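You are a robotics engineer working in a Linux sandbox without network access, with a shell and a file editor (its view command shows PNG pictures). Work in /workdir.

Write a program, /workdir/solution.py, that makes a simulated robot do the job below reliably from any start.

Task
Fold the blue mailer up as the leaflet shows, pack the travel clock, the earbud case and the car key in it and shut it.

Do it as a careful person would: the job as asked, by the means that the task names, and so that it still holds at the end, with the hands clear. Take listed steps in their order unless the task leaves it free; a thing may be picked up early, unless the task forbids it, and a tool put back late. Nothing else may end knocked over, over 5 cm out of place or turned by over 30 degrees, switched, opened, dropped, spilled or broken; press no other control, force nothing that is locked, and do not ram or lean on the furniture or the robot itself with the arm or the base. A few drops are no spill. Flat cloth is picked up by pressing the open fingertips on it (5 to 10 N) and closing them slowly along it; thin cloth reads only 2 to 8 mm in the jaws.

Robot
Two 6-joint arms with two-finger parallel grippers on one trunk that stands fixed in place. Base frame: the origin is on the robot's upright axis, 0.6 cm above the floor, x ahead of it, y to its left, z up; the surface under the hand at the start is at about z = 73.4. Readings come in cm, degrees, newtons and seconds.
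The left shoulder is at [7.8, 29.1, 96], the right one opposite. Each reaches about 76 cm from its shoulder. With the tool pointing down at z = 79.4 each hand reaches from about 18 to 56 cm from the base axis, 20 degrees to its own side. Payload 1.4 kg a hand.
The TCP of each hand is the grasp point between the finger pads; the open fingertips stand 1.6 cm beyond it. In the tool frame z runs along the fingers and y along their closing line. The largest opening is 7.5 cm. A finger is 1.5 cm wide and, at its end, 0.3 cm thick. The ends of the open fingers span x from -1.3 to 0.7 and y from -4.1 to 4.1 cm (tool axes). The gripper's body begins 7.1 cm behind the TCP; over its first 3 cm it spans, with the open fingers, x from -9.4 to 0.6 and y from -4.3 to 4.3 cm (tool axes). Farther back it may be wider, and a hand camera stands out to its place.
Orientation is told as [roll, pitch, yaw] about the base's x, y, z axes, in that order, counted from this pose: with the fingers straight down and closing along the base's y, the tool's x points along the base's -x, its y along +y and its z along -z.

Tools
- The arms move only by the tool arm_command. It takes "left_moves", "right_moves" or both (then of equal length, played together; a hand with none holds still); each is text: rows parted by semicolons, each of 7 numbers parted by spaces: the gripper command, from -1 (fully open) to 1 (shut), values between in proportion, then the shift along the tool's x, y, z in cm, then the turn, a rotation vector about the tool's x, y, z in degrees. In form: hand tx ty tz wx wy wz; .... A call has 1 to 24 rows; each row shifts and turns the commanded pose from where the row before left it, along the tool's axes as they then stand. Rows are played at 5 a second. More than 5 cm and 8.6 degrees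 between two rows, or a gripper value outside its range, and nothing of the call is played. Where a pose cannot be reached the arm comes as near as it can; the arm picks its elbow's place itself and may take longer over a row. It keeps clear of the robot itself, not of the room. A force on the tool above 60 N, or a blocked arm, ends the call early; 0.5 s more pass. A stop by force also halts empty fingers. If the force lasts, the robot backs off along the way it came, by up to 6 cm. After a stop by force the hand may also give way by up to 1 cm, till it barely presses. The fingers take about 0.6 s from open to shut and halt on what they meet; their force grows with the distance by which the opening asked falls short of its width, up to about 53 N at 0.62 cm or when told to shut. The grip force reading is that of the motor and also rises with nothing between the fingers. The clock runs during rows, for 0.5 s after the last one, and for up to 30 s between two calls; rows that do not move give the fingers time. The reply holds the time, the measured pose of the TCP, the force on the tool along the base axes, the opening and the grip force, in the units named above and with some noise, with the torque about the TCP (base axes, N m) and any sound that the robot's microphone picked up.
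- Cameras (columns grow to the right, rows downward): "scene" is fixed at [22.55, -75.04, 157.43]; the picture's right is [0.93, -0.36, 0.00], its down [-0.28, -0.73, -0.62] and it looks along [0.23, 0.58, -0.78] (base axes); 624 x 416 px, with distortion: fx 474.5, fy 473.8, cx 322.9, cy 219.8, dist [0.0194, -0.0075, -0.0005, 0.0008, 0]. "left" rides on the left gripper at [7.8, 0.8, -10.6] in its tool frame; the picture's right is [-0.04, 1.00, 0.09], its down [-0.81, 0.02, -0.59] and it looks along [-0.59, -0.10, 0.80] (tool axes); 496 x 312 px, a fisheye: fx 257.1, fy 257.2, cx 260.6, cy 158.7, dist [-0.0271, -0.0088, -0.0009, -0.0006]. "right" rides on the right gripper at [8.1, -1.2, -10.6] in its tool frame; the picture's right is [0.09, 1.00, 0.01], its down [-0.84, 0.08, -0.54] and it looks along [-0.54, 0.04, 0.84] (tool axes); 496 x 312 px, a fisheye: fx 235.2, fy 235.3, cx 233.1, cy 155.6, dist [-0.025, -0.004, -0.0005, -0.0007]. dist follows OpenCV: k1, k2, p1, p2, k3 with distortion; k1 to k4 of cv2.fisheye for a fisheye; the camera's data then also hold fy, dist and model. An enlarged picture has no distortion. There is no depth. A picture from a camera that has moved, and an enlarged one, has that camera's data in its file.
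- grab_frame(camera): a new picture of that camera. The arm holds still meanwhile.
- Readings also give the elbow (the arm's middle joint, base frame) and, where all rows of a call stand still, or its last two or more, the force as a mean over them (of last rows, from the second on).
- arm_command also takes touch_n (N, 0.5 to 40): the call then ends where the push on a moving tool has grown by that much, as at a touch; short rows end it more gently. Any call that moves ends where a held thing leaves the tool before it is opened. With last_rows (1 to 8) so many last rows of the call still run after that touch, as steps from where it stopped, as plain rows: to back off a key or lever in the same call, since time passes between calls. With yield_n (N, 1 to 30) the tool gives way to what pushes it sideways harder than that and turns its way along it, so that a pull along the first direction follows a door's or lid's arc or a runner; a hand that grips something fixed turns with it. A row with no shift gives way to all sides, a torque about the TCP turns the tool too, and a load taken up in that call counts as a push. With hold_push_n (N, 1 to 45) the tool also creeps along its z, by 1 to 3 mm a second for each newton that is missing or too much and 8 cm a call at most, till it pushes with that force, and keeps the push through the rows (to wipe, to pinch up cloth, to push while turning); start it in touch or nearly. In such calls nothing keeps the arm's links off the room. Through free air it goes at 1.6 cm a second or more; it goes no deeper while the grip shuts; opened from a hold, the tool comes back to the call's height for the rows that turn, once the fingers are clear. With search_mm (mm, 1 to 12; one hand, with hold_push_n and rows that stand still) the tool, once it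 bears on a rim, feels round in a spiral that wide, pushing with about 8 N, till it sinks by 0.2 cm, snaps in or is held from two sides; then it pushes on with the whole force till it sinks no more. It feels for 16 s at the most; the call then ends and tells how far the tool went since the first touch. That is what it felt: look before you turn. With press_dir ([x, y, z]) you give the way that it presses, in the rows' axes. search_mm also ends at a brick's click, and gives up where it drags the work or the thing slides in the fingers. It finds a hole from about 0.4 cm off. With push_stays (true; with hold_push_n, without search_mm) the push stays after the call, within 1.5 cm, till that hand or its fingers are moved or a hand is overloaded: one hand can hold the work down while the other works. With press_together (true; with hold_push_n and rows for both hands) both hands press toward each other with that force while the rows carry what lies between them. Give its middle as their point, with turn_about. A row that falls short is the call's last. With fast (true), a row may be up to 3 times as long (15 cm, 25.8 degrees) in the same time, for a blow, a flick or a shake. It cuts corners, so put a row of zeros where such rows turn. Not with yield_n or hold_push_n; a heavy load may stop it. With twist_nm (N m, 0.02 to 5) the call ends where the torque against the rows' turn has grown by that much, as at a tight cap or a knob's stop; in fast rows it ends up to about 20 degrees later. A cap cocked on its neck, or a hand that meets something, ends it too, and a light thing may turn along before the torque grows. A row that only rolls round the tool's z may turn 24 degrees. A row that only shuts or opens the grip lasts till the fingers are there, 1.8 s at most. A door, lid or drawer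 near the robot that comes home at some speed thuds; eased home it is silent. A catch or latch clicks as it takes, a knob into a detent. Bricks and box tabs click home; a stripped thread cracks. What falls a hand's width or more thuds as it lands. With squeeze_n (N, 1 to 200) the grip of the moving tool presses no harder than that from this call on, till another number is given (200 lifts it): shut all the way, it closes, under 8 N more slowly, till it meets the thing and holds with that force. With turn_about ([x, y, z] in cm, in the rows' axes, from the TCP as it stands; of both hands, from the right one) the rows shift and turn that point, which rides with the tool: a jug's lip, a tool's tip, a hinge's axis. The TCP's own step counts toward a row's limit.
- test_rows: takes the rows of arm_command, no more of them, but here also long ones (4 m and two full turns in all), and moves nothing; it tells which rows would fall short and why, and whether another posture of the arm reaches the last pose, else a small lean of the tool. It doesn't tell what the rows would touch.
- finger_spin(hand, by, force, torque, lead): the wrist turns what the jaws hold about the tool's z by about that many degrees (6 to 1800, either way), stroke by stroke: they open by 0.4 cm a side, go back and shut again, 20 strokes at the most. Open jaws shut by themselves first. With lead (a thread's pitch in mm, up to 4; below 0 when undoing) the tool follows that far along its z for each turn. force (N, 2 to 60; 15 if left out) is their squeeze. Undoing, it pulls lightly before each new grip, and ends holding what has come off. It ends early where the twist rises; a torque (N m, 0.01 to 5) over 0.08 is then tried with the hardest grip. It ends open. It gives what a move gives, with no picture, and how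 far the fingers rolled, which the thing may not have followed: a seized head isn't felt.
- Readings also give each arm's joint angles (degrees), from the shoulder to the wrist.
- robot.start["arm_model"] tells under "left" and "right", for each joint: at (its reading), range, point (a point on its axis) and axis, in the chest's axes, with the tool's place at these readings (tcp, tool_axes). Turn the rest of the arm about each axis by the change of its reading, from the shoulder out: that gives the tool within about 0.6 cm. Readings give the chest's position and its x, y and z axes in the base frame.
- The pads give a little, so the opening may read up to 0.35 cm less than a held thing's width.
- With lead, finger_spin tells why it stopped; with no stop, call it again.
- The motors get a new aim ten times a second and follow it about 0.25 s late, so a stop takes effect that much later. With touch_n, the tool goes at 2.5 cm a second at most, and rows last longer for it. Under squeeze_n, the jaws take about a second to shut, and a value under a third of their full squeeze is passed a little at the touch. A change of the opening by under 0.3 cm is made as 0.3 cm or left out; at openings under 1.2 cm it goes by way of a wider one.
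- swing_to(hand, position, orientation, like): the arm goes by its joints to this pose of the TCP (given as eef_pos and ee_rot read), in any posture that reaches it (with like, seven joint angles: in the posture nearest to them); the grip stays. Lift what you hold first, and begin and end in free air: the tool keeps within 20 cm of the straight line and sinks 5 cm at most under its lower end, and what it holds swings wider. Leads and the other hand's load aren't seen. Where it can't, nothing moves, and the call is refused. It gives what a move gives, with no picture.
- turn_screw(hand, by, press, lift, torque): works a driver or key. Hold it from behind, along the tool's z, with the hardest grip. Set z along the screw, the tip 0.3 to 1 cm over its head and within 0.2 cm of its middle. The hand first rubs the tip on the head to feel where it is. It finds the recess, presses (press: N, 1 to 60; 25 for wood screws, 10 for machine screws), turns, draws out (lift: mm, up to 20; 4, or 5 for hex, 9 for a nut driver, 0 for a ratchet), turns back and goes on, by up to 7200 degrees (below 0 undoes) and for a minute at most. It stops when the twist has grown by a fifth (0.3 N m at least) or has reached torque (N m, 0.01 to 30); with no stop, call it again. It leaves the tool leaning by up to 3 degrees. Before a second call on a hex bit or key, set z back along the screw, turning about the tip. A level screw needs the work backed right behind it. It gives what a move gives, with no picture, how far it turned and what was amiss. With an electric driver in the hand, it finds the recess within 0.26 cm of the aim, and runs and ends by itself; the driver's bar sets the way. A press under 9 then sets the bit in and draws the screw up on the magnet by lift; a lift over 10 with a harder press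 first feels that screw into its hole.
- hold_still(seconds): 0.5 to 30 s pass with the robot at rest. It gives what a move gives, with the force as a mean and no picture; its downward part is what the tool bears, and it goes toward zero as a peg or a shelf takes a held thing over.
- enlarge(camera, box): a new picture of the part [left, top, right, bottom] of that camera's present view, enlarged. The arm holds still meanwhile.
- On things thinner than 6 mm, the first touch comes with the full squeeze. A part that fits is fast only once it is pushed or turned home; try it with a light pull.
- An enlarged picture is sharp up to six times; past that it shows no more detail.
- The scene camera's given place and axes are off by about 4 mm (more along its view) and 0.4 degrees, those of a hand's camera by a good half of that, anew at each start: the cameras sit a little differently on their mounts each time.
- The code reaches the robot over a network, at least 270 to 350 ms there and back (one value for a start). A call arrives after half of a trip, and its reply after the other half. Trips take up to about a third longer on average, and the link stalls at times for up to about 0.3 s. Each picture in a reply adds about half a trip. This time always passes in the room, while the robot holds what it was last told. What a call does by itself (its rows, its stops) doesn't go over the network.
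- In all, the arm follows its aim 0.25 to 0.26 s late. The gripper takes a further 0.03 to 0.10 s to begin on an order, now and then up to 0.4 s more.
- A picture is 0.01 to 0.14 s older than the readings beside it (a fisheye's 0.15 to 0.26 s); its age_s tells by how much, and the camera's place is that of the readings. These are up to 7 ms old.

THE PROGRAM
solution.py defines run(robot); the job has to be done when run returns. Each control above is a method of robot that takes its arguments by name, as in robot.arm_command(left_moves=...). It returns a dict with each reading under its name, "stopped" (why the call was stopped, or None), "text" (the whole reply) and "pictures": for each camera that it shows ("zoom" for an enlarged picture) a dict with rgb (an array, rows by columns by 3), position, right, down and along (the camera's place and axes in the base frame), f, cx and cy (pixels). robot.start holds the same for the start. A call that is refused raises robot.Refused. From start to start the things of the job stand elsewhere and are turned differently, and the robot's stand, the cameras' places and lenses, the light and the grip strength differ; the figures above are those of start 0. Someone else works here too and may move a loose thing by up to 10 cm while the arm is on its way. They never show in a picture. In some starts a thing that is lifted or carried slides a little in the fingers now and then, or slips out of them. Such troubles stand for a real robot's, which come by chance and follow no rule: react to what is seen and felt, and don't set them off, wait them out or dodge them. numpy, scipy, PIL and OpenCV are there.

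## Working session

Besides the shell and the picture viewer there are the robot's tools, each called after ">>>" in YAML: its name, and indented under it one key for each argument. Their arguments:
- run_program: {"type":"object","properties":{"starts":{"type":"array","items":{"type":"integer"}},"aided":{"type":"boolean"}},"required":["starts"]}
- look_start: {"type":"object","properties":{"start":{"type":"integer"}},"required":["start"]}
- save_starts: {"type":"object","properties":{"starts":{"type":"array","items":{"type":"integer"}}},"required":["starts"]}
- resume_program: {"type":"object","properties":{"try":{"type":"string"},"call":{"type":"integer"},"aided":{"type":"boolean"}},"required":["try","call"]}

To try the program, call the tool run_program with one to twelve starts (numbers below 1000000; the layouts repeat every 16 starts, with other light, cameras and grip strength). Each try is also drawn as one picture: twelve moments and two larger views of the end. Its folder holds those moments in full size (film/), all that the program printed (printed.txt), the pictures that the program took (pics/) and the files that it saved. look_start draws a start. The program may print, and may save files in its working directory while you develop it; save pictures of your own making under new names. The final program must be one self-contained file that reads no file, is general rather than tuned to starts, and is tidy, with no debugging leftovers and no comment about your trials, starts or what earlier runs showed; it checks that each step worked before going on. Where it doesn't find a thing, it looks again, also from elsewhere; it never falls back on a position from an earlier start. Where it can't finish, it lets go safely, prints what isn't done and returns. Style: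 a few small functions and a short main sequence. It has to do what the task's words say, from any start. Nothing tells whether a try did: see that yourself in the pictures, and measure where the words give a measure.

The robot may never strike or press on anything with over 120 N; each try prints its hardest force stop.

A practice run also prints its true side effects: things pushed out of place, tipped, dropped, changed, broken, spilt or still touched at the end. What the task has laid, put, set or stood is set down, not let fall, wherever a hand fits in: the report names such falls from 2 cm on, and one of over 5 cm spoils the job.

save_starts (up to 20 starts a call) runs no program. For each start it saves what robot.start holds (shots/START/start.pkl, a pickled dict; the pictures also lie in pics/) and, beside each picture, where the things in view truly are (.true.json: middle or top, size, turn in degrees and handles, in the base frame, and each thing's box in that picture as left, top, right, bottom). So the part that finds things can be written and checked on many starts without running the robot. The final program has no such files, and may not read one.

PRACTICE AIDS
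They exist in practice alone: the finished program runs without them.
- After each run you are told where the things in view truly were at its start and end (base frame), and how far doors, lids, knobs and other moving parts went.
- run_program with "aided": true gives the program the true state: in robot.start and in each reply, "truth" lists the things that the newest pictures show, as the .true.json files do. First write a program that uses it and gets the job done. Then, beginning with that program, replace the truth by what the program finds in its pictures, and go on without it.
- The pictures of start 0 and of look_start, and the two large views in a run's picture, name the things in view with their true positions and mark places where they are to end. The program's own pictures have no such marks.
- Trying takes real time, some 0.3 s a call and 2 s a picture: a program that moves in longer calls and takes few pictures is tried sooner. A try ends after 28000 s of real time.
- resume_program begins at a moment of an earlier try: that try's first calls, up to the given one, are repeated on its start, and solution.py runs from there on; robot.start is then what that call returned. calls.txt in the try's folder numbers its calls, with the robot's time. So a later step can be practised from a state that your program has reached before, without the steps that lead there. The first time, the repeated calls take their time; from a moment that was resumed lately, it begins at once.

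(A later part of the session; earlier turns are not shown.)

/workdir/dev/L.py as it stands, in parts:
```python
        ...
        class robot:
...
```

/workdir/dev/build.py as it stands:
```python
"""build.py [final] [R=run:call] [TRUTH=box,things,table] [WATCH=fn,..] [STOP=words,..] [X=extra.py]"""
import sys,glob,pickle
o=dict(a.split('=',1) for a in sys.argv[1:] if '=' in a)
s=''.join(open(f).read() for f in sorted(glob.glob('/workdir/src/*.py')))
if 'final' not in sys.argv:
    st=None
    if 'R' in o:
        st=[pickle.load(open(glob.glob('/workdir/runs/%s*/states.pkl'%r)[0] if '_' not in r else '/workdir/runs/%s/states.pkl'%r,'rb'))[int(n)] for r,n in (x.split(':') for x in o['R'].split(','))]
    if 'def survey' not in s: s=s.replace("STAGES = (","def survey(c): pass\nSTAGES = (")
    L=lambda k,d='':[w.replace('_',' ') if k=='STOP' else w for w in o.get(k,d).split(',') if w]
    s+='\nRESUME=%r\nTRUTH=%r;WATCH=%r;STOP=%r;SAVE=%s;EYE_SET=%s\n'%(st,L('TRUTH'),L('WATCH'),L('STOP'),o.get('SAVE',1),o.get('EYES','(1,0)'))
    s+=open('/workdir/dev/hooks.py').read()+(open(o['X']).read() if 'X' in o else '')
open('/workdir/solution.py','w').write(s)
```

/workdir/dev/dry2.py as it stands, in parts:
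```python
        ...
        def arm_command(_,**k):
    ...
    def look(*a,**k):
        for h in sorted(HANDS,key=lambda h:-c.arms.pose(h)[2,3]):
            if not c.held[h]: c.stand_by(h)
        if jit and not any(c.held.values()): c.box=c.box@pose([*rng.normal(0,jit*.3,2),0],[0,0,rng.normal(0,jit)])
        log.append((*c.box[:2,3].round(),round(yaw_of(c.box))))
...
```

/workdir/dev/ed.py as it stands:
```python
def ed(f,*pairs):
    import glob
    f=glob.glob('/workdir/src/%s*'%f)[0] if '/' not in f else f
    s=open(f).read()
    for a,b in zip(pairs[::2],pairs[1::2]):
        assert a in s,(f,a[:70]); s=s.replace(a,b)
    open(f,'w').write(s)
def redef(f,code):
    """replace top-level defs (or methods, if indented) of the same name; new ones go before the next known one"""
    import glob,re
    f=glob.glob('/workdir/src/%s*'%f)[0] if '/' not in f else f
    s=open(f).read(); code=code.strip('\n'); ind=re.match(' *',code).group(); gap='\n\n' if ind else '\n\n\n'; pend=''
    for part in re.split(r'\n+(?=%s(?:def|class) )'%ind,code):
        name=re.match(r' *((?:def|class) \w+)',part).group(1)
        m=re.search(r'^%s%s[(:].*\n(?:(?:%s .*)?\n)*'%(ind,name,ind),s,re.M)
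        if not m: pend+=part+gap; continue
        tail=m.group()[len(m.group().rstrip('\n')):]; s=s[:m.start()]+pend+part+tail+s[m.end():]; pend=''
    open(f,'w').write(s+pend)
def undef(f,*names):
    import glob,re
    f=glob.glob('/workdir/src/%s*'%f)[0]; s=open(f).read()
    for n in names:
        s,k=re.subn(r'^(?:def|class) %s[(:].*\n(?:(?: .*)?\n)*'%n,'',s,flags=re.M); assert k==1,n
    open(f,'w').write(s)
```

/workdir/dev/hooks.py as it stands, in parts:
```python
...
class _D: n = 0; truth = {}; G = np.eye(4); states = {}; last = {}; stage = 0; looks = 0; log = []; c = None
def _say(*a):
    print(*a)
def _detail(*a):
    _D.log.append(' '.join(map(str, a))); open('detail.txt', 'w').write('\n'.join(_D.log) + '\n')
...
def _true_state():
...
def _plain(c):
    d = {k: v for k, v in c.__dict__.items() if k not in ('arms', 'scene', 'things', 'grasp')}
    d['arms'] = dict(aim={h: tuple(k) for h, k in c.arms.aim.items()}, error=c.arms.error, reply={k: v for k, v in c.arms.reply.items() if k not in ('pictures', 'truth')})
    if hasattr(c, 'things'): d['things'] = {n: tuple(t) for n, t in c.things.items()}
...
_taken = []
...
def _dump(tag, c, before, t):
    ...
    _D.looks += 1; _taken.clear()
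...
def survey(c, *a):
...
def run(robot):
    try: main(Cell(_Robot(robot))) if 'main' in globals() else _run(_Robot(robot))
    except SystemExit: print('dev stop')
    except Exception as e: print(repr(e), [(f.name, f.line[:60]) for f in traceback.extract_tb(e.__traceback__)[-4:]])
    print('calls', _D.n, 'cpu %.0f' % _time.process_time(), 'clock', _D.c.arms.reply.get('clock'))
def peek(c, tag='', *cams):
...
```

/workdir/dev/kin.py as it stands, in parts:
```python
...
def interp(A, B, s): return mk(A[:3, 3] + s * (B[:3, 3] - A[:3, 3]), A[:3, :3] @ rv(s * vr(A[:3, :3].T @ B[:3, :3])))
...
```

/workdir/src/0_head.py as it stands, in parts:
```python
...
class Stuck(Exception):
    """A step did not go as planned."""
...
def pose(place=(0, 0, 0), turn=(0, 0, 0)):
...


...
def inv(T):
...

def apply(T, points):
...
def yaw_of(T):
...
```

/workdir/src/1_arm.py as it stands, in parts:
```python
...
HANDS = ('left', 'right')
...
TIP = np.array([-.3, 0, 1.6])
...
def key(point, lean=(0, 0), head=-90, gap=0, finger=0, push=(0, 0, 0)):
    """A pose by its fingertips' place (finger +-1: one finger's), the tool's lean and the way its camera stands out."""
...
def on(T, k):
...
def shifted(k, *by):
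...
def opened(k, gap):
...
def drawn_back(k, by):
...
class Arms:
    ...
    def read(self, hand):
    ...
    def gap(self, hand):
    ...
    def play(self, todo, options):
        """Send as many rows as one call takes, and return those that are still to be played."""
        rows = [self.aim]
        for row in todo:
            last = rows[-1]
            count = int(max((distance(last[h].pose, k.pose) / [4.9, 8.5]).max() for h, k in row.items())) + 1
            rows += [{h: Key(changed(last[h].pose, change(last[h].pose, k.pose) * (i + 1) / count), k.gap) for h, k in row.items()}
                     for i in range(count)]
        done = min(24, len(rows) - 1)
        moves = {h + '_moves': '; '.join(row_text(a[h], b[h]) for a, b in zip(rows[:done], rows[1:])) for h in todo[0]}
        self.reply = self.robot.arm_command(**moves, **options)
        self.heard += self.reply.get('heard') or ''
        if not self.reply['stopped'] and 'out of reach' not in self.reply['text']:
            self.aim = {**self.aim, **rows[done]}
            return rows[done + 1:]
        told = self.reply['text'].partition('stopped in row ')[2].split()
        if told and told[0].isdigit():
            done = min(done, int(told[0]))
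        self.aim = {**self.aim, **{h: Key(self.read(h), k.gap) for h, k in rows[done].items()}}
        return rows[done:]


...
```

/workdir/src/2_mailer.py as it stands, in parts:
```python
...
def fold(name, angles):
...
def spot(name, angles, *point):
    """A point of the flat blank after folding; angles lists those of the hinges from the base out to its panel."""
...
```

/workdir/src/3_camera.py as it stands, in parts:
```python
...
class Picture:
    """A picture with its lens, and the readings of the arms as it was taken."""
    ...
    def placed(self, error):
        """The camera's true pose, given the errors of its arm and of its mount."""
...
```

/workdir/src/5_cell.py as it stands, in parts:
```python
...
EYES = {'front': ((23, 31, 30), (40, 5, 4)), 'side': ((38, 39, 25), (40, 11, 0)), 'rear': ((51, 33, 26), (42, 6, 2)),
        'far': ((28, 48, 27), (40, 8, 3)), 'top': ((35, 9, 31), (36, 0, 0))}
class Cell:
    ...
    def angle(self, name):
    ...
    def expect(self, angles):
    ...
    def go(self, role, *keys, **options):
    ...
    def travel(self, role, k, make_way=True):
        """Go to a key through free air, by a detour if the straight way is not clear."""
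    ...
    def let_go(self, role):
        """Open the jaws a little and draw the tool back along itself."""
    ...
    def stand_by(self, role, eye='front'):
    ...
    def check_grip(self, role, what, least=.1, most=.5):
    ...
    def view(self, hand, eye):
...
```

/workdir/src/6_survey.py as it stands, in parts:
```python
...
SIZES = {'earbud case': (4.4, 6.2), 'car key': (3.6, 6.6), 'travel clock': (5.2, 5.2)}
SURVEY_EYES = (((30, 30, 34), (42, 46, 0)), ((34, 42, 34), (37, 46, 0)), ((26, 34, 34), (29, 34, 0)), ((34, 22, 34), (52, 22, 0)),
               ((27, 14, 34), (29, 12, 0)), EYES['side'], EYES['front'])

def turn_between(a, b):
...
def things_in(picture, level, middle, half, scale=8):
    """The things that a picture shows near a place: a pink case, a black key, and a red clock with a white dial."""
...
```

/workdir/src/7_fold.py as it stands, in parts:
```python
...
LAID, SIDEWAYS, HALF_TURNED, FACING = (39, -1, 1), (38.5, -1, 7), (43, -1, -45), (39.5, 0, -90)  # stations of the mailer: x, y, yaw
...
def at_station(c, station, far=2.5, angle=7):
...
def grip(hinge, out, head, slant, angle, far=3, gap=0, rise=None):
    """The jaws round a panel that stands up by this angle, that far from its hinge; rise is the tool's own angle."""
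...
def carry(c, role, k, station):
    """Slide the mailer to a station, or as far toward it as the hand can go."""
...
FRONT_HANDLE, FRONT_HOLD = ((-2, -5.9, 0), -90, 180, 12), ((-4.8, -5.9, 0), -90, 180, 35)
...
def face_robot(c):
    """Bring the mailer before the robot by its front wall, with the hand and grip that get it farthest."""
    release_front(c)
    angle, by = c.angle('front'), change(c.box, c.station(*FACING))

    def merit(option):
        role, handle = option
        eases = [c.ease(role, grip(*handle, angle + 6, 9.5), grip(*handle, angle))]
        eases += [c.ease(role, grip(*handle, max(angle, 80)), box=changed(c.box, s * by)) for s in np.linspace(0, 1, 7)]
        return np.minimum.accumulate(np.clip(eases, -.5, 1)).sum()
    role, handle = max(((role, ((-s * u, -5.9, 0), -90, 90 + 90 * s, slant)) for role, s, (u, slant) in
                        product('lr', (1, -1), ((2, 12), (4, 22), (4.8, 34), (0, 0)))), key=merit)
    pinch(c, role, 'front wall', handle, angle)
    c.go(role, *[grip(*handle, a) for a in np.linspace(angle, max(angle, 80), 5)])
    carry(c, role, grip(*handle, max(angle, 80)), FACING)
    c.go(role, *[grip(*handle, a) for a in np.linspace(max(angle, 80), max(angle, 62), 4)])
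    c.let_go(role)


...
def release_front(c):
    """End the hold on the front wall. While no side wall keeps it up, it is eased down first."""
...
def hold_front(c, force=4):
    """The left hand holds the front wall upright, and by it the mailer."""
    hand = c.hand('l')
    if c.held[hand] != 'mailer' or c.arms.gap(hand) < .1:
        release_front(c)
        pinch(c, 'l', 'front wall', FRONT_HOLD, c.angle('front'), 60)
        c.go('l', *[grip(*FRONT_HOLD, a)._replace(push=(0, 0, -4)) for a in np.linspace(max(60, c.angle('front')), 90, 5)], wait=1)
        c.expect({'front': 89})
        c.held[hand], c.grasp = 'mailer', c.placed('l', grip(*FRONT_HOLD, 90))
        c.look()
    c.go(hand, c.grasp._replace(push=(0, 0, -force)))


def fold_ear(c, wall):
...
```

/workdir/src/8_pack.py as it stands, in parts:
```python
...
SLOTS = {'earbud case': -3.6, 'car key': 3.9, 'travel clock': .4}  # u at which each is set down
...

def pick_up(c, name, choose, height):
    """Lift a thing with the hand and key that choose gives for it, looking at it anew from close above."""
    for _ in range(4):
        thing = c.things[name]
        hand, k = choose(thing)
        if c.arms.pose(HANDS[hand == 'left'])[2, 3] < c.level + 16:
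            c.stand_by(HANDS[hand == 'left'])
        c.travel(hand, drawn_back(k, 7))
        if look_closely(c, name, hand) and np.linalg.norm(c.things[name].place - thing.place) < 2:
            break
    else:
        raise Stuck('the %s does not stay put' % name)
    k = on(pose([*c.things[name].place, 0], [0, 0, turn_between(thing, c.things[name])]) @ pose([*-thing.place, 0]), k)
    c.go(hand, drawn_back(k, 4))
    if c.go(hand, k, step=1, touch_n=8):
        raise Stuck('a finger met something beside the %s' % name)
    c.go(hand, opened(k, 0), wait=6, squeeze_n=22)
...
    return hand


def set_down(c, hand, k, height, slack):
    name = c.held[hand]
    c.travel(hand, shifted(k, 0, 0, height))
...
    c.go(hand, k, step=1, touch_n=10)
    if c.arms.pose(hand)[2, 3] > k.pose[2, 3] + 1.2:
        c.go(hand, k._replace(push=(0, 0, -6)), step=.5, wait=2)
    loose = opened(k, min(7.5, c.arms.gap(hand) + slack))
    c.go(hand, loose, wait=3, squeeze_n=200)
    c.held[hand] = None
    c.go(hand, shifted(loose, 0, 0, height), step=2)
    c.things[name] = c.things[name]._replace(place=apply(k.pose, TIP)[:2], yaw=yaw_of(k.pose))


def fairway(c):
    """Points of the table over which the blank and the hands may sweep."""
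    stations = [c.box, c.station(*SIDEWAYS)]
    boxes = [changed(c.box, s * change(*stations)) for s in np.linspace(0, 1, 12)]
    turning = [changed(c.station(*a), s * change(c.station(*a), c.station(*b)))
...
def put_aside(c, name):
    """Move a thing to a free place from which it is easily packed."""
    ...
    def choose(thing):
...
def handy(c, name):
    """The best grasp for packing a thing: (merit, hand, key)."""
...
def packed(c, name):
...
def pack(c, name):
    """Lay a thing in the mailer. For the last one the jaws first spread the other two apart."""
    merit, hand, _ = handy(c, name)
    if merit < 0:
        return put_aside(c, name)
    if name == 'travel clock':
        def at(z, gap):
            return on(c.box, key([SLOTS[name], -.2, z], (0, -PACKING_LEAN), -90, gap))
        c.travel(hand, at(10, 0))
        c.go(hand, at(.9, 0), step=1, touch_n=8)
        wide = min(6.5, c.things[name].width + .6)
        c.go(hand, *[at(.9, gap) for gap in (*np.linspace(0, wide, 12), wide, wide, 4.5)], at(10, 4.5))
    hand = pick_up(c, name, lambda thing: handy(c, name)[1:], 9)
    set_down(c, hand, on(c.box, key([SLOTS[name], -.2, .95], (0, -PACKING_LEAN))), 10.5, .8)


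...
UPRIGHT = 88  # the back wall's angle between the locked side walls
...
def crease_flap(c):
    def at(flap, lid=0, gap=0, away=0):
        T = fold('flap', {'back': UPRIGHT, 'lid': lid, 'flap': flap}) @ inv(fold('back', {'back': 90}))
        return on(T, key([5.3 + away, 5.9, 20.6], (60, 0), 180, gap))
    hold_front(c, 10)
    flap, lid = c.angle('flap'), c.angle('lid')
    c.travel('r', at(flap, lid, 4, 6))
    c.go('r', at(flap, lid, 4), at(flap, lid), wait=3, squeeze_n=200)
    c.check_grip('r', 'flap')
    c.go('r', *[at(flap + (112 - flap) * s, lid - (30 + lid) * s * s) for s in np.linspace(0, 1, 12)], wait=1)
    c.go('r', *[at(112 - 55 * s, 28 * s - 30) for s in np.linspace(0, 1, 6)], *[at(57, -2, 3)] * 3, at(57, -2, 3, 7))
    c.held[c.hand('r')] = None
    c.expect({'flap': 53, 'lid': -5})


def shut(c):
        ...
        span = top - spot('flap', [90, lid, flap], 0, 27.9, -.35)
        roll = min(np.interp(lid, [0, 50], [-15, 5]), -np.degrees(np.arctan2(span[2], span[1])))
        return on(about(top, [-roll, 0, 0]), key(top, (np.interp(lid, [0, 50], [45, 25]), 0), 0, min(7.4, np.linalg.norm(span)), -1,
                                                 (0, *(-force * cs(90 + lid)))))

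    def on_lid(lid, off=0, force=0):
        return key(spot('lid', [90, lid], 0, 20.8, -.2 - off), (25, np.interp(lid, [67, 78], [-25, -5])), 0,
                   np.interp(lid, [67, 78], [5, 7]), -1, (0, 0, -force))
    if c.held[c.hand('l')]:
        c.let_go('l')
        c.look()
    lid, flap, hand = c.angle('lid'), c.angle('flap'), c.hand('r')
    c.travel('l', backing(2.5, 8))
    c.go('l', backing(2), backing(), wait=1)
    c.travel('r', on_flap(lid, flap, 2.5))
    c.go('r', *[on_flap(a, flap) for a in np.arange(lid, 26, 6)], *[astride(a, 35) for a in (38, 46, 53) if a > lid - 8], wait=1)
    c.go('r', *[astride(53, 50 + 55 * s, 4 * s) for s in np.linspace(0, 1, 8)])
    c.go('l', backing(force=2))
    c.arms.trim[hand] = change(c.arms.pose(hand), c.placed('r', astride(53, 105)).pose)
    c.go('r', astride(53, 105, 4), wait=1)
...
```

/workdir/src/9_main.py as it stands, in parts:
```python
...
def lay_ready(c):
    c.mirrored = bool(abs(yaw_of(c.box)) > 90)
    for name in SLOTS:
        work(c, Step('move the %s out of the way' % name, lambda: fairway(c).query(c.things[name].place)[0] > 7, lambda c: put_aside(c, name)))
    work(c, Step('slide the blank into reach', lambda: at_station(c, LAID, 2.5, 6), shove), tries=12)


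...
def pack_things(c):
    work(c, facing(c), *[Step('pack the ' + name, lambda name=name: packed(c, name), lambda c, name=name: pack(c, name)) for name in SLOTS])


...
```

View /workdir/runs/072_start0/film.png

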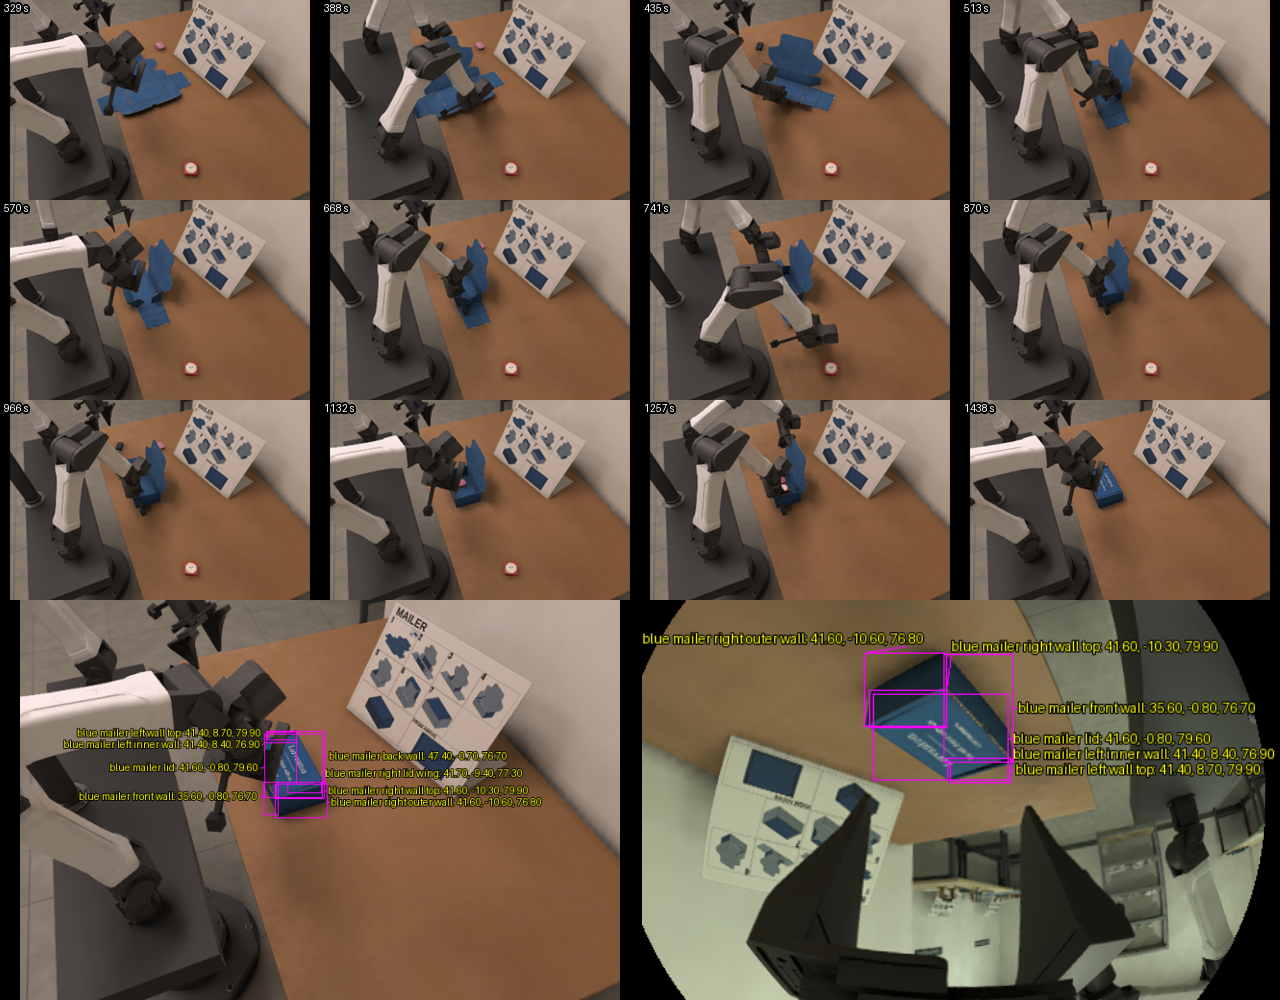

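```bash
cd /workdir; grep -A14 "STEP fold lids wing" runs/073_start14/detail.txt | head -22 | cut -c1-170; grep -A9 "STEP crease lids" runs/072_start0/detail.txt | cut -c1-170;  grep -A9 "STEP pack car key" runs/072_start0/detail.txt | head -22| cut -c1-170; grep -A16 "STEP shut" runs/072_start0/detail.txt | cut -c1-170
```

```text
STEP fold lids wing
#580 pinch l tip [-4.9 -5.9  3. ] lag [-0.   0.1  0.   0.   0.4  0. ] F [0.0, 0.3, 0.7] gap 0.22 
#581 hold_front l tip [-4.9 -5.9  2.9] lag [ 0.5 -0.7  0.5 -1.8 -1.2 -0.3] F [-1.6, 2.4, 6.9] gap 0.22 
LOOK   #588 (41.5 -1.2 -91) 
#589 hold_front left tip [-5.  -6.   2.8] lag [ 1.2 -1.6  1.2 -4.6 -2.6 -0.9] F [0.2, -1.7, 16.9] gap 0.22 
#592 fold_wing r tip [12.8  9.9 11.3] lag [-0.  -0.1 -0.2 -0.3  0.5  0.1] F [2.3, -0.7, 0.6] gap 0.0 
#593 fold_wing r tip [ 5.4  7.1 14.2] lag [ 0.2 -0.2 -0.1 -0.7 -1.2 -0.2] F [-0.2, -2.0, 0.6] gap 2.38 
#594 fold_wing r tip [ 5.7  7.6 14.6] lag [ 0.   0.   0.2  0.6 -0.  -0.4] F [-1.7, 0.3, 0.9] gap 0.0 
#595 fold_wing r tip [11.7  9.2 18.1] lag [ 0.1 -0.   0.1  0.3  0.1 -0.3] F [-3.1, 0.8, 0.3] gap 2.99 
LOOK   #603 (41.5 -1.2 -92) lid=2 w+=4
STEP fold lids wing
#604 hold_front left tip [-4.9 -6.2  2.8] lag [ 1.1 -1.6  1.2 -4.8 -2.6 -1.1] F [-0.2, 1.4, 13.9] gap 0.22 
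#607 fold_wing r tip [12.8  8.6 12.1] lag [-0.  -0.1 -0.  -0.4  0.2 -0.1] F [1.1, -0.7, -0.9] gap 0.0 
#608 fold_wing r tip [ 5.4  5.1 14.2] lag [ 0.  -0.2 -0.1 -0.4  0.5 -0.4] F [2.4, -1.4, 0.4] gap 2.52 
#609 fold_wing r tip [ 5.9  5.5 14.3] lag [-0.2 -0.1 -0.2  0.2  0.3  0.1] F [-1.6, 0.0, -2.6] gap 0.68 
#610 fold_wing r tip [11.8  6.5 18.1] lag [ 0.  -0.1 -0.2 -0.1  0.2 -0.5] F [-0.5, 0.5, -0.6] gap 2.99 
LOOK   #618 (41.4 -1.0 -91) lid=-2 w+=93
STEP fold lids wing~
#619 let_go left tip [ 9.1 -6.2  8.7] lag [-0.1  0.1 -0.2  0.4  0.2  0.5] F [0.2, 0.3, -1.2] gap 2.74 
LOOK   #628 (41.4 -0.9 -92) flap=-11
#630 pinch l tip [-4.9 -5.8  3.2] lag [-0.1 -0.1  0.2 -0.2  0.2  0. ] F [-0.6, -0.8, 1.3] gap 0.22 
#631 hold_front l tip [-4.9 -5.9  3.1] lag [ 0.5  0.6  0.7  1.8 -1.7  0.5] F [0.6, 0.1, 9.2] gap 0.22 
STEP crease lids flap
#675 hold_front left tip [-4.8 -6.1  2.9] lag [ 1.1 -1.5  1.2 -4.6 -2.1 -0.8] F [-0.6, 0.8, 14.8] gap 0.22 
#678 crease_flap r tip [ 5.3  6.5 20.7] lag [-0.   0.   0.1  0.1  0.2 -0.2] F [-0.5, -0.6, 0.4] gap 0.2 
#679 crease_flap r tip [ 5.   8.6 17.7] lag [-0.7  0.3  1.1  1.8  0.7  2.1] F [-12.3, 0.9, 15.3] gap 0.28 
#680 crease_flap r tip [12.4  4.7 19.4] lag [ 0.1 -0.1 -0.1 -0.2  0.1 -0.8] F [0.7, 0.0, -0.1] gap 3.0 
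LOOK   #688 (41.3 -0.2 -90) 
STEP shut lid
#689 let_go left tip [-9.3 -6.2  9. ] lag [-0.2  0.1 -0.   0.2 -0.   0.4] F [1.1, -0.2, -1.6] gap 2.72 
LOOK   #698 (41.3 -0.5 -90) flap=51 ERR w-=102(94) ERR w+=100(93)
#700 shut l tip [1.5 6.9 2.7] lag [-0.1 -0.  -0.1 -0.1 -0.   0. ] F [2.8, -1.0, -0.9] gap 0.0 
STEP pack car key~
#557 pick_up left tip [35.5 -3.4  4.3] lag [-0.   0.   0.1  0.3 -0.3  0.5] F [-0.2, -0.1, 1.0] gap 7.3 
#558 pick_up left tip [37.2 -2.6  0.6] lag [-0.1  0.1  0.   0.5  0.   0.3] F [-2.3, -0.1, 1.7] gap 7.3 
#559 pick_up left tip [37.1 -2.6  0.5] lag [-0.1  0.  -0.1  0.  -0.1  0.1] F [-1.0, 0.3, 0.3] gap 0.0 
#560 pick_up left tip [37.1 -2.5  9.5] lag [ 0.  -0.  -0.1  0.  -0.1 -0. ] F [0.3, 0.1, -1.2] gap 0.0 
#561 let_go left tip [33.9 -4.1 16. ] lag [ 0.  -0.2 -0.2 -0.3  0.1 -0.1] F [-0.5, -0.5, -1.6] gap 0.0 
LOOK   #571 (40.5 -0.0 -91)  case[-3.5 -0.4  1.1] y89 t0
STEP pack car key~
#576 pick_up left tip [40.  -4.7  4.3] lag [-0.  -0.1  0.1  0.  -0.4  0.3] F [-0.2, -0.2, 0.4] gap 7.5 
#577 pick_up left tip [42.  -4.5  0.7] lag [-0.   0.   0.1  0.3 -0.2  0.5] F [-1.6, -0.8, 1.0] gap 7.5 
#578 pick_up left tip [42.  -4.5  0.6] lag [ 0.   0.   0.   0.2 -0.3  0.3] F [-1.3, -0.4, 0.2] gap 3.56 
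#579 pick_up left tip [41.9 -4.6  9.5] lag [-0.2 -0.  -0.1  0.1  0.   0.2] F [0.6, -0.1, -1.6] gap 3.56 
#581 set_down left tip [-3.7 -0.2  1.1] lag [0.  0.2 0.1 0.2 0.1 0.2] F [-0.4, -0.2, -0.4] gap 3.56 
#582 set_down left tip [-3.8 -0.1  1. ] lag [0.1 0.1 0.1 0.2 0.  0.3] F [-0.6, 1.3, 1.1] gap 4.36 
#583 set_down left tip [-3.8 -0.1 11.1] lag [ 0.1  0.  -0.3  0.3  0.1  0.2] F [0.1, -0.1, -1.8] gap 4.36 
LOOK   #592 (40.6 0.1 -91)  case[-3.5 -0.4  1.1] y89 t0  key[ 3.8 -0.5  1. ] y89 t0
STEP pack travel clock~
STEP shut lid
#689 let_go left tip [-9.3 -6.2  9. ] lag [-0.2  0.1 -0.   0.2 -0.   0.4] F [1.1, -0.2, -1.6] gap 2.72 
LOOK   #698 (41.3 -0.5 -90) flap=51 ERR w-=102(94) ERR w+=100(93)
#700 shut l tip [1.5 6.9 2.7] lag [-0.1 -0.  -0.1 -0.1 -0.   0. ] F [2.8, -1.0, -0.9] gap 0.0 
#702 shut r tip [-0.2 -3.9 12. ] lag [ 0.4  0.2  0.1  0.6 -0.7  0.2] F [-0.4, -0.7, 1.6] gap 6.86 
#703 shut r tip [ 0.1 -3.2 10.2] lag [-1.   0.2 -0.5  0.6  2.9  0.3] F [-3.0, 1.8, 2.1] gap 4.76 
#704 shut l tip [1.5 7.  2.6] lag [ 0.7  0.  -0.2  0.4 -2.3  0.8] F [0.7, -0.5, -0.5] gap 0.0 
#705 shut r tip [ 0.  -3.1 10.4] lag [-1.   0.2 -0.5  0.6  2.9  0.3] F [-2.4, 0.1, 1.4] gap 4.76 
#706 shut r tip [-0.  -3.3  8.7] lag [-0.5  0.3 -0.2  0.3  1.7  0.3] F [-2.7, -0.1, 2.6] gap 4.74 
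#707 shut r tip [-0.1 -5.3  8.1] lag [ 0.6  0.1  0.3 -0.2 -2.  -0.8] F [-1.0, -1.4, 2.5] gap 6.84 
#708 shut r tip [-0.1 -5.5  6.2] lag [ 0.9  0.4  0.4  0.6 -2.2 -0.1] F [-1.0, -1.1, 5.8] gap 6.84 
#709 shut r tip [ 0.1 -6.  12. ] lag [ 0.2 -0.2 -0.2 -0.6 -0.3 -0.2] F [-0.2, -0.9, -0.8] gap 6.84 
#710 shut l tip [-6.6  9.5  4.9] lag [-0.   0.1 -0.3  0.2  0.2  0.5] F [3.6, 0.5, -0.9] gap 0.0 
LOOK   #719 (41.3 -0.5 -89) flap=88 lid=91 ERR w-=102(94) ERR w+=101(93)
```

```bash
cd /workdir/dev; cat > /tmp/e.py <<'EOF'
from ed import *
redef('8_','''
def pick_up(c, name, choose, height):
    """Lift a thing with the hand and key that choose gives for it. It is looked at anew on the way down."""
    thing = c.things[name]
    hand, k = choose(thing)
    if c.arms.pose(HANDS[hand == 'left'])[2, 3] < c.level + 16:
        c.stand_by(HANDS[hand == 'left'])
    c.travel(hand, drawn_back(k, 7))
    if not look_closely(c, name, hand, 2):
        survey(c, [name])
        raise Stuck('the %s had to be sought' % name)
    k = on(pose([*c.things[name].place, 0], [0, 0, turn_between(thing, c.things[name])]) @ pose([*-thing.place, 0]), k)
    c.go(hand, drawn_back(k, 4))
    if c.go(hand, k, step=1, touch_n=8):
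        raise Stuck('a finger met something beside the %s' % name)
    look_closely(c, name, hand, 1.3)
    c.go(hand, opened(k, 0), wait=6, squeeze_n=22)
    c.go(hand, shifted(opened(k, 0), 0, 0, height), step=2)
    check_load(c, hand, name)
    return hand


def check_load(c, hand, name):
    c.check_grip(hand, name, SIZES[name][0] - 1.1, SIZES[name][0] + 1)


def set_down(c, hand, k, height, slack):
    name = c.held[hand]
    c.travel(hand, shifted(k, 0, 0, height))
    check_load(c, hand, name)
    c.go(hand, k, step=1, touch_n=10)
    if c.arms.pose(hand)[2, 3] > k.pose[2, 3] + 1.2:
        c.go(hand, k._replace(push=(0, 0, -6)), step=.5, wait=2)
    check_load(c, hand, name)
    loose = opened(k, min(7.5, c.arms.gap(hand) + slack))
    c.go(hand, loose, wait=3, squeeze_n=200)
    c.held[hand] = None
    c.things[name] = c.things[name]._replace(place=apply(k.pose, TIP)[:2], yaw=yaw_of(k.pose))
    c.go(hand, shifted(loose, 0, 0, height), step=2)


def fold_wing(c):
    """Sweep the wing round against the lid and squeeze it there, so that it springs back to a right angle."""
    def upright(lid):
        return fold('lid', {'back': UPRIGHT, 'lid': lid}) @ inv(fold('back', {'back': 90}))

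    def at(angle, lid=0, off=0, away=0):
        point = spot('wing+', [90, 0, angle], 12.7, 18 + angle / 70, -.25 - off) + [away, 0, 0]
        return on(upright(lid), key(point, (60, 0), 180, max(0, np.interp(angle, [100, 160], [7.6, 6.3]) - point[1]), -1))

    def squeeze(gap, away=0):
        return on(upright(0), key([5.8 + .84 * away, 5.75 + .3 * gap, 14.5 + .54 * away], (57, 0), 180, gap))
    hold_front(c, 10)
    start, lid = max(0, c.angle('wing+') - 10), c.angle('back') + c.angle('lid') - UPRIGHT
    c.travel('r', at(start, lid, 2.5, 5))
    c.go('r', at(start, lid, 2.5), wait=1)
    c.go('r', *[at(a, np.interp(a, [90, 140], [3, 0])) for a in np.linspace(start, 155, 15)])
    c.go('r', squeeze(0), wait=4, squeeze_n=200)
    c.go('r', *[squeeze(3)] * 3, squeeze(3, 7))
    c.expect({'wing+': 93, 'lid': -2})
''')
redef('6_','''
def look_closely(c, name, hand, leeway):
    """Find a thing anew in the picture of a hand that is near it. Returns whether it is there to be seen."""
    place = c.things[name].place
    found = [t for t in things_in(Picture(c.arms, hand), c.level, place, (16, 16)) if t.name == name]
    c.things[name] = min(found, key=lambda t: np.linalg.norm(t.place - place), default=c.things[name])
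    if np.linalg.norm(c.things[name].place - place) > leeway:
        raise Stuck('the %s has moved' % name)
    return bool(found)
''')
ed('6_',"EYES['side'], EYES['front'])","EYES['top'], EYES['side'], EYES['front'])")
ed('8_',"""*[at(112 - 55 * s, 28 * s - 30) for s in np.linspace(0, 1, 6)], *[at(57, -2, 3)] * 3, at(57, -2, 3, 7))""",
"""*[at(112 - 55 * s, 21 * s * s - 30) for s in np.linspace(0, 1, 6)], *[at(57, -9, 3)] * 3, at(57, -9, 3, 7))""",
"c.expect({'flap': 53, 'lid': -5})","c.expect({'flap': 52, 'lid': -9})",
"""    if c.held[c.hand('l')]:
        c.let_go('l')
        c.look()
    lid, flap""","""    release_front(c)
    lid, flap""",
"    merit, hand, _ = handy(c, name)\n","    release_front(c)\n    merit, hand, _ = handy(c, name)\n")
ed('7_',"""        c.go('l', *[grip(*FRONT_HOLD, a)._replace(push=(0, 0, -4)) for a in np.linspace(max(60, c.angle('front')), 90, 5)], wait=1)
        c.expect({'front': 89})
        c.held[hand], c.grasp = 'mailer', c.placed('l', grip(*FRONT_HOLD, 90))
""","""        c.go('l', *[grip(*FRONT_HOLD, a)._replace(push=(0, 0, -4)) for a in np.linspace(max(60, c.angle('front')), 90, 5)], wait=1)
        c.expect({'front': 89})
        if not at_station(c, FACING, 1.3, 3):
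            carry(c, 'l', grip(*FRONT_HOLD, 90), FACING)
        c.held[hand], c.grasp = 'mailer', c.placed('l', grip(*FRONT_HOLD, 90))
        c.go(hand, c.grasp._replace(push=(0, 0, -min(force, 10))), wait=1)
""")
ed('1_',"""        self.reply = self.robot.arm_command(**moves, **options)
""","""        try:
            self.reply = self.robot.arm_command(**moves, **options)
        except self.robot.Refused as why:
            raise Stuck('the robot refused a move (%s)' % why) from None
""")
ed('9_',"lambda c: put_aside(c, name)))","lambda c: put_aside(c, name)), tries=8)","for name in SLOTS])","for name in SLOTS], tries=8)")
ed('/workdir/dev/hooks.py',"""def _say(*a):
    print(*a)
""","""_print = print
def _say(*a):
    _D.said.append(' '.join(map(str, a))); open('log.txt', 'w').write('\\n'.join(_D.said) + '\\n')
print = _say; _D.said = []
""","""    print('calls', _D.n, 'cpu %.0f' % _time.process_time(), 'clock', _D.c.arms.reply.get('clock'))""","""    _print(_D.said[-1][:300])""")
open('/workdir/dev/x_top.py','w').write('''
_packf = pack
def pack(c, name):
    _packf(c, name)
    if name == 'travel clock' and packed(c, name):
        before = _plain(c); _D.since = _D.n; _taken.clear()
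        for h in sorted(HANDS, key=lambda h: c.arms.pose(h)[2, 3]): c.view(h, 'top'); c.stand_by(h)
        _dump('inside', c, before, _true_state())
''')
open('/workdir/dev/sm.py','w').write('''"""summary of tries: sm.py run"""
import sys,glob,re,collections
NOM={'raise back wall':2,'fold back ear':2,'fold back ear~':3}
for f in sorted(f for r in sys.argv[1].split(',') for f in glob.glob('/workdir/runs/%s*/log.txt'%r)):
    L=open(f).read().splitlines(); D=open(f.replace('log.txt','detail.txt')).read() if len(L)>2 else ''
    n=collections.Counter(re.findall(r'STEP (.*)',D))
    print('==',f.split('/')[-2],{k:v for k,v in n.items() if v>1},L[-1][:70])
    seen=set()
    for l in L[:-1]:
        if l.startswith(('To ','   ERR')) or 'tilt' in l or '!!' in l and "['heard: click, click']" not in l[:40] or l.startswith('survey') and seen and 's' in seen: print('  ',l[:190])
        elif 'ERR' in l:
            e=[x.strip() for x in l.split('ERR')[1:]]; e=[x for x in e if x[0]=='[' or x.split('=')[0] not in seen and abs(eval(re.sub(r'.*=(.*)\\((.*?)\\).*',r'\\1-(\\2)',x)))>10]; seen|={x.split('=')[0] for x in e}
            e=[x[:20] for x in e if x[0]!='[' or (lambda v:max(abs(v[0]),abs(v[1]),abs(v[2])/4)>.45)([float(t) for t in x[1:x.index(']')].split()])]
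            if e: print('  ',l.split('(')[0],'ERR',*e)
        if l.startswith('survey'): seen.add('s')
''')
EOF
python3 - < /tmp/e.py; export OMP_NUM_THREADS=1; (python3 dry2.py 9 &  python3 dry2.py 7; wait); python3 build.py X=x_top.py
```

```text
9 calls,rows [363, 2881] 7s {'put_aside': 2, 'shove': 2, 'face_robot': 1} {'raise_back': [3.2, 3.9, 4.0]}
7 calls,rows [369, 2954] 7s {'put_aside': 2, 'shove': 3, 'face_robot': 1} {'raise_back': [3.2, 6.9, 4.6], 'fold_ear/t': [3.1, 6.5, 16.9], 'fold_wing/t': [3.2, 12.3, 17.5]}
```

>>> run_program:
  starts: [1,2,3,4,5,6,7,8,10,11,12,13]
  aided: true

```text
start 1: the program ran to its end; ended at 173 s after 114 calls; force stops 0; side effects: none; picture: runs/074_start1/film.png
truly, at the start (base frame, cm): blue mailer middle [38.7, 1.2, 74.9], turned 134.0 degrees; travel clock middle [47.5, 41.3, 75.7], turned -116.0 degrees; blue mailer inside top [38.4, 0.9, 75.0], turned 134.0 degrees; earbud case middle [32.5, 33.0, 75.9], turned -58.0 degrees; car key middle [49.3, -26.0, 75.6], turned 49.0 degrees; blue mailer right front ear middle [36.7, 16.1, 74.9], turned to -0.0 degrees (shut 90.0, open 0.0); blue mailer right inner wall middle [24.9, 15.5, 74.9], turned to 0.0 degrees (shut 90.0, open 0.0); blue mailer right wall top middle [27.3, 13.0, 74.9], turned to 0.0 degrees (shut 90.0, open 0.0); blue mailer right outer wall middle [29.7, 10.5, 74.9], turned to -0.0 degrees (shut 90.0, open 0.0); blue mailer lid middle [25.8, -11.3, 74.9], turned to -0.0 degrees (shut 90.0, open 0.0); blue mailer back wall middle [32.2, -5.1, 74.9], turned to -0.0 degrees (shut 90.0, open 0.0); blue mailer right lid wing middle [18.1, -3.4, 74.9], turned to 0.0 degrees (shut 90.0, open 0.0); blue mailer right back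 ear middle [23.9, 3.7, 74.9], turned to 0.0 degrees (shut 90.0, open 0.0); blue mailer tuck flap middle [19.7, -17.2, 74.9], turned to -0.0 degrees (shut 90.0, open 0.0); blue mailer front wall middle [45.2, 7.4, 74.9], turned to 0.0 degrees (shut 90.0, open 0.0); blue mailer left lid wing middle [33.5, -19.3, 74.9], turned to 0.0 degrees (shut 90.0, open 0.0)
truly, at the end (base frame, cm): blue mailer middle [38.7, 1.2, 74.9], turned 134.0 degrees; travel clock middle [47.5, 41.3, 75.7], turned -116.0 degrees; blue mailer inside top [38.4, 0.9, 75.0], turned 134.0 degrees; earbud case middle [32.5, 33.0, 75.9], turned -58.0 degrees; car key middle [49.3, -26.0, 75.6], turned 49.0 degrees; blue mailer left inner wall middle [52.6, -13.2, 74.9], turned to 0.0 degrees (shut 90.0, open 0.0); blue mailer left back ear middle [40.8, -13.8, 74.9], turned to 0.0 degrees (shut 90.0, open 0.0); blue mailer left wall top middle [50.2, -10.7, 74.9], turned to 0.0 degrees (shut 90.0, open 0.0); blue mailer left lid wing middle [33.5, -19.3, 74.9], turned to 0.0 degrees (shut 90.0, open 0.0); blue mailer left outer wall middle [47.8, -8.2, 74.9], turned to -0.0 degrees (shut 90.0, open 0.0); blue mailer right inner wall middle [24.9, 15.5, 74.9], turned to 0.0 degrees (shut 90.0, open 0.0); blue mailer right wall top middle [27.3, 13.0, 74.9], turned to 0.0 degrees (shut 90.0, open 0.0); blue mailer right front ear middle [36.7, 16.1, 74.9], turned to -0.0 degrees (shut 90.0, open 0.0); blue mailer left front ear middle [53.6, -1.3, 74.9], turned to -0.0 degrees (shut 90.0, open 0.0); blue mailer right outer wall middle [29.7, 10.5, 74.9], turned to -0.0 degrees (shut 90.0, open 0.0); blue mailer back wall middle [32.2, -5.1, 74.9], turned to -0.0 degrees (shut 90.0, open 0.0)
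truly, parts that move: blue mailer right front ear turns from 90 (shut) to 0 (open) degrees: -0 at the start, -0 to -0 on the way, -0 at the end; blue mailer right inner wall turns from 90 (shut) to 0 (open) degrees: 0 at the start, 0 to 0 on the way, 0 at the end; blue mailer right wall top turns from 90 (shut) to 0 (open) degrees: 0 at the start, 0 to 0 on the way, 0 at the end; blue mailer right outer wall turns from 90 (shut) to 0 (open) degrees: -0 at the start, -0 to -0 on the way, -0 at the end; blue mailer lid turns from 90 (shut) to 0 (open) degrees: -0 at the start, -0 to -0 on the way, -0 at the end; blue mailer back wall turns from 90 (shut) to 0 (open) degrees: -0 at the start, -0 to -0 on the way, -0 at the end; blue mailer right lid wing turns from 90 (shut) to 0 (open) degrees: 0 at the start, 0 to 0 on the way, 0 at the end; blue mailer right back ear turns from 90 (shut) to 0 (open) degrees: 0 at the start, 0 to 0 on the way, 0 at the end
TypeError('look_closely() takes 3 positional arguments but 4 were given') [('do', 's.do(c)'), ('<lambda>', "work(c, Step('move the %s out of the way' % name, lambda: fa"), ('put_aside', "set_down(c, pick_up(c, name, choose, 4), goal['key'], 4, 2)"), ('pick_up', 'if not look_closely(c, name, hand, 2)

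start 2: the program ran to its end; ended at 181 s after 118 calls; force stops 0; side effects: none; picture: runs/074_start2/film.png
truly, at the start (base frame, cm): blue mailer middle [41.0, -8.5, 74.6], turned 156.0 degrees; travel clock middle [41.0, 29.2, 75.3], turned 43.0 degrees; blue mailer inside top [40.8, -8.8, 74.7], turned 156.0 degrees; earbud case middle [32.4, -47.2, 75.4], turned -59.0 degrees; car key middle [48.2, 14.0, 75.3], turned 43.0 degrees; blue mailer lid middle [33.6, -24.8, 74.6], turned to -0.0 degrees (shut 90.0, open 0.0); blue mailer back wall middle [37.2, -16.7, 74.6], turned to -0.0 degrees (shut 90.0, open 0.0); blue mailer right lid wing middle [23.5, -20.4, 74.6], turned to 0.0 degrees (shut 90.0, open 0.0); blue mailer tuck flap middle [30.1, -32.6, 74.6], turned to -0.0 degrees (shut 90.0, open 0.0); blue mailer right back ear middle [26.2, -11.6, 74.6], turned to 0.0 degrees (shut 90.0, open 0.0); blue mailer left lid wing middle [43.6, -29.4, 74.6], turned to 0.0 degrees (shut 90.0, open 0.0); blue mailer right front ear middle [33.6, 4.6, 74.6], turned to -0.0 degrees (shut 90.0, open 0.0); blue mailer right inner wall middle [22.8, -0.3, 74.6], turned to 0.0 degrees (shut 90.0, open 0.0); blue mailer right wall top middle [25.9, -1.7, 74.6], turned to 0.0 degrees (shut 90.0, open 0.0); blue mailer left back ear middle [48.3, -21.6, 74.6], turned to 0.0 degrees (shut 90.0, open 0.0); blue mailer right outer wall middle [29.1, -3.1, 74.6], turned to -0.0 degrees (shut 90.0, open 0.0)
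truly, at the end (base frame, cm): blue mailer middle [41.0, -8.5, 74.6], turned 156.0 degrees; travel clock middle [41.0, 29.2, 75.3], turned 43.0 degrees; blue mailer inside top [40.8, -8.8, 74.7], turned 156.0 degrees; earbud case middle [32.4, -47.2, 75.4], turned -59.0 degrees; car key middle [48.2, 14.0, 75.3], turned 43.0 degrees; blue mailer front wall middle [44.7, -0.3, 74.6], turned to 0.0 degrees (shut 90.0, open 0.0); blue mailer right front ear middle [33.6, 4.6, 74.6], turned to -0.0 degrees (shut 90.0, open 0.0); blue mailer left front ear middle [55.7, -5.3, 74.6], turned to -0.0 degrees (shut 90.0, open 0.0); blue mailer lid middle [33.6, -24.8, 74.6], turned to -0.0 degrees (shut 90.0, open 0.0); blue mailer back wall middle [37.2, -16.7, 74.6], turned to -0.0 degrees (shut 90.0, open 0.0); blue mailer right lid wing middle [23.5, -20.4, 74.6], turned to 0.0 degrees (shut 90.0, open 0.0); blue mailer right back ear middle [26.2, -11.6, 74.6], turned to 0.0 degrees (shut 90.0, open 0.0); blue mailer right outer wall middle [29.1, -3.1, 74.6], turned to -0.0 degrees (shut 90.0, open 0.0); blue mailer tuck flap middle [30.1, -32.6, 74.6], turned to -0.0 degrees (shut 90.0, open 0.0); blue mailer right wall top middle [25.9, -1.7, 74.6], turned to 0.0 degrees (shut 90.0, open 0.0); blue mailer left lid wing middle [43.6, -29.4, 74.6], turned to 0.0 degrees (shut 90.0, open 0.0)
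truly, parts that move: blue mailer lid turns from 90 (shut) to 0 (open) degrees: -0 at the start, -0 to -0 on the way, -0 at the end; blue mailer back wall turns from 90 (shut) to 0 (open) degrees: -0 at the start, -0 to -0 on the way, -0 at the end; blue mailer right lid wing turns from 90 (shut) to 0 (open) degrees: 0 at the start, 0 to 0 on the way, 0 at the end; blue mailer tuck flap turns from 90 (shut) to 0 (open) degrees: -0 at the start, -0 to -0 on the way, -0 at the end; blue mailer right back ear turns from 90 (shut) to 0 (open) degrees: 0 at the start, 0 to 0 on the way, 0 at the end; blue mailer left lid wing turns from 90 (shut) to 0 (open) degrees: 0 at the start, 0 to 0 on the way, 0 at the end; blue mailer right front ear turns from 90 (shut) to 0 (open) degrees: -0 at the start, -0 to -0 on the way, -0 at the end; blue mailer right inner wall turns from 90 (shut) to 0 (open) degrees: 0 at the start, 0 to 0 on the way, 0 at the end
TypeError('look_closely() takes 3 positional arguments but 4 were given') [('do', 's.do(c)'), ('<lambda>', "work(c, Step('move the %s out of the way' % name, lambda: fa"), ('put_aside', "set_down(c, pick_up(c, name, choose, 4), goal['key'], 4, 2)"), ('pick_up', 'if not look_closely(c, name, hand, 2)

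start 3: the program ran to its end; ended at 183 s after 118 calls; force stops 0; side effects: none; picture: runs/074_start3/film.png
truly, at the start (base frame, cm): blue mailer middle [35.9, 3.2, 74.3], turned -28.0 degrees; travel clock middle [57.9, 32.2, 75.0], turned 135.0 degrees; blue mailer inside top [36.1, 3.6, 74.5], turned -28.0 degrees; earbud case middle [42.0, -22.6, 75.2], turned 22.0 degrees; car key middle [37.5, 34.1, 75.0], turned -110.0 degrees; blue mailer front wall middle [31.7, -4.7, 74.3], turned to 0.0 degrees (shut 90.0, open 0.0); blue mailer left front ear middle [21.0, 1.1, 74.3], turned to -0.0 degrees (shut 90.0, open 0.0); blue mailer left lid wing middle [34.8, 24.3, 74.3], turned to 0.0 degrees (shut 90.0, open 0.0); blue mailer left outer wall middle [24.5, 9.4, 74.3], turned to -0.0 degrees (shut 90.0, open 0.0); blue mailer left back ear middle [29.5, 16.8, 74.3], turned to 0.0 degrees (shut 90.0, open 0.0); blue mailer left wall top middle [21.4, 11.0, 74.3], turned to -0.0 degrees (shut 90.0, open 0.0); blue mailer right front ear middle [42.4, -10.4, 74.3], turned to -0.0 degrees (shut 90.0, open 0.0); blue mailer lid middle [44.5, 19.0, 74.3], turned to -0.0 degrees (shut 90.0, open 0.0); blue mailer back wall middle [40.2, 11.2, 74.3], turned to -0.0 degrees (shut 90.0, open 0.0); blue mailer left inner wall middle [18.4, 12.7, 74.3], turned to -0.0 degrees (shut 90.0, open 0.0); blue mailer right outer wall middle [47.4, -3.0, 74.3], turned to -0.0 degrees (shut 90.0, open 0.0)
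truly, at the end (base frame, cm): blue mailer middle [35.9, 3.2, 74.3], turned -28.0 degrees; travel clock middle [57.9, 32.2, 75.0], turned 135.0 degrees; blue mailer inside top [36.1, 3.6, 74.5], turned -28.0 degrees; earbud case middle [42.0, -22.6, 75.2], turned 22.0 degrees; car key middle [37.5, 34.1, 75.0], turned -110.0 degrees; blue mailer right front ear middle [42.4, -10.4, 74.3], turned to -0.0 degrees (shut 90.0, open 0.0); blue mailer right inner wall middle [53.5, -6.2, 74.3], turned to 0.0 degrees (shut 90.0, open 0.0); blue mailer right wall top middle [50.5, -4.6, 74.3], turned to 0.0 degrees (shut 90.0, open 0.0); blue mailer right outer wall middle [47.4, -3.0, 74.3], turned to -0.0 degrees (shut 90.0, open 0.0); blue mailer front wall middle [31.7, -4.7, 74.3], turned to 0.0 degrees (shut 90.0, open 0.0); blue mailer left back ear middle [29.5, 16.8, 74.3], turned to 0.0 degrees (shut 90.0, open 0.0); blue mailer left lid wing middle [34.8, 24.3, 74.3], turned to 0.0 degrees (shut 90.0, open 0.0); blue mailer back wall middle [40.2, 11.2, 74.3], turned to -0.0 degrees (shut 90.0, open 0.0); blue mailer lid middle [44.5, 19.0, 74.3], turned to -0.0 degrees (shut 90.0, open 0.0); blue mailer left outer wall middle [24.5, 9.4, 74.3], turned to -0.0 degrees (shut 90.0, open 0.0); blue mailer left wall top middle [21.4, 11.0, 74.3], turned to -0.0 degrees (shut 90.0, open 0.0)
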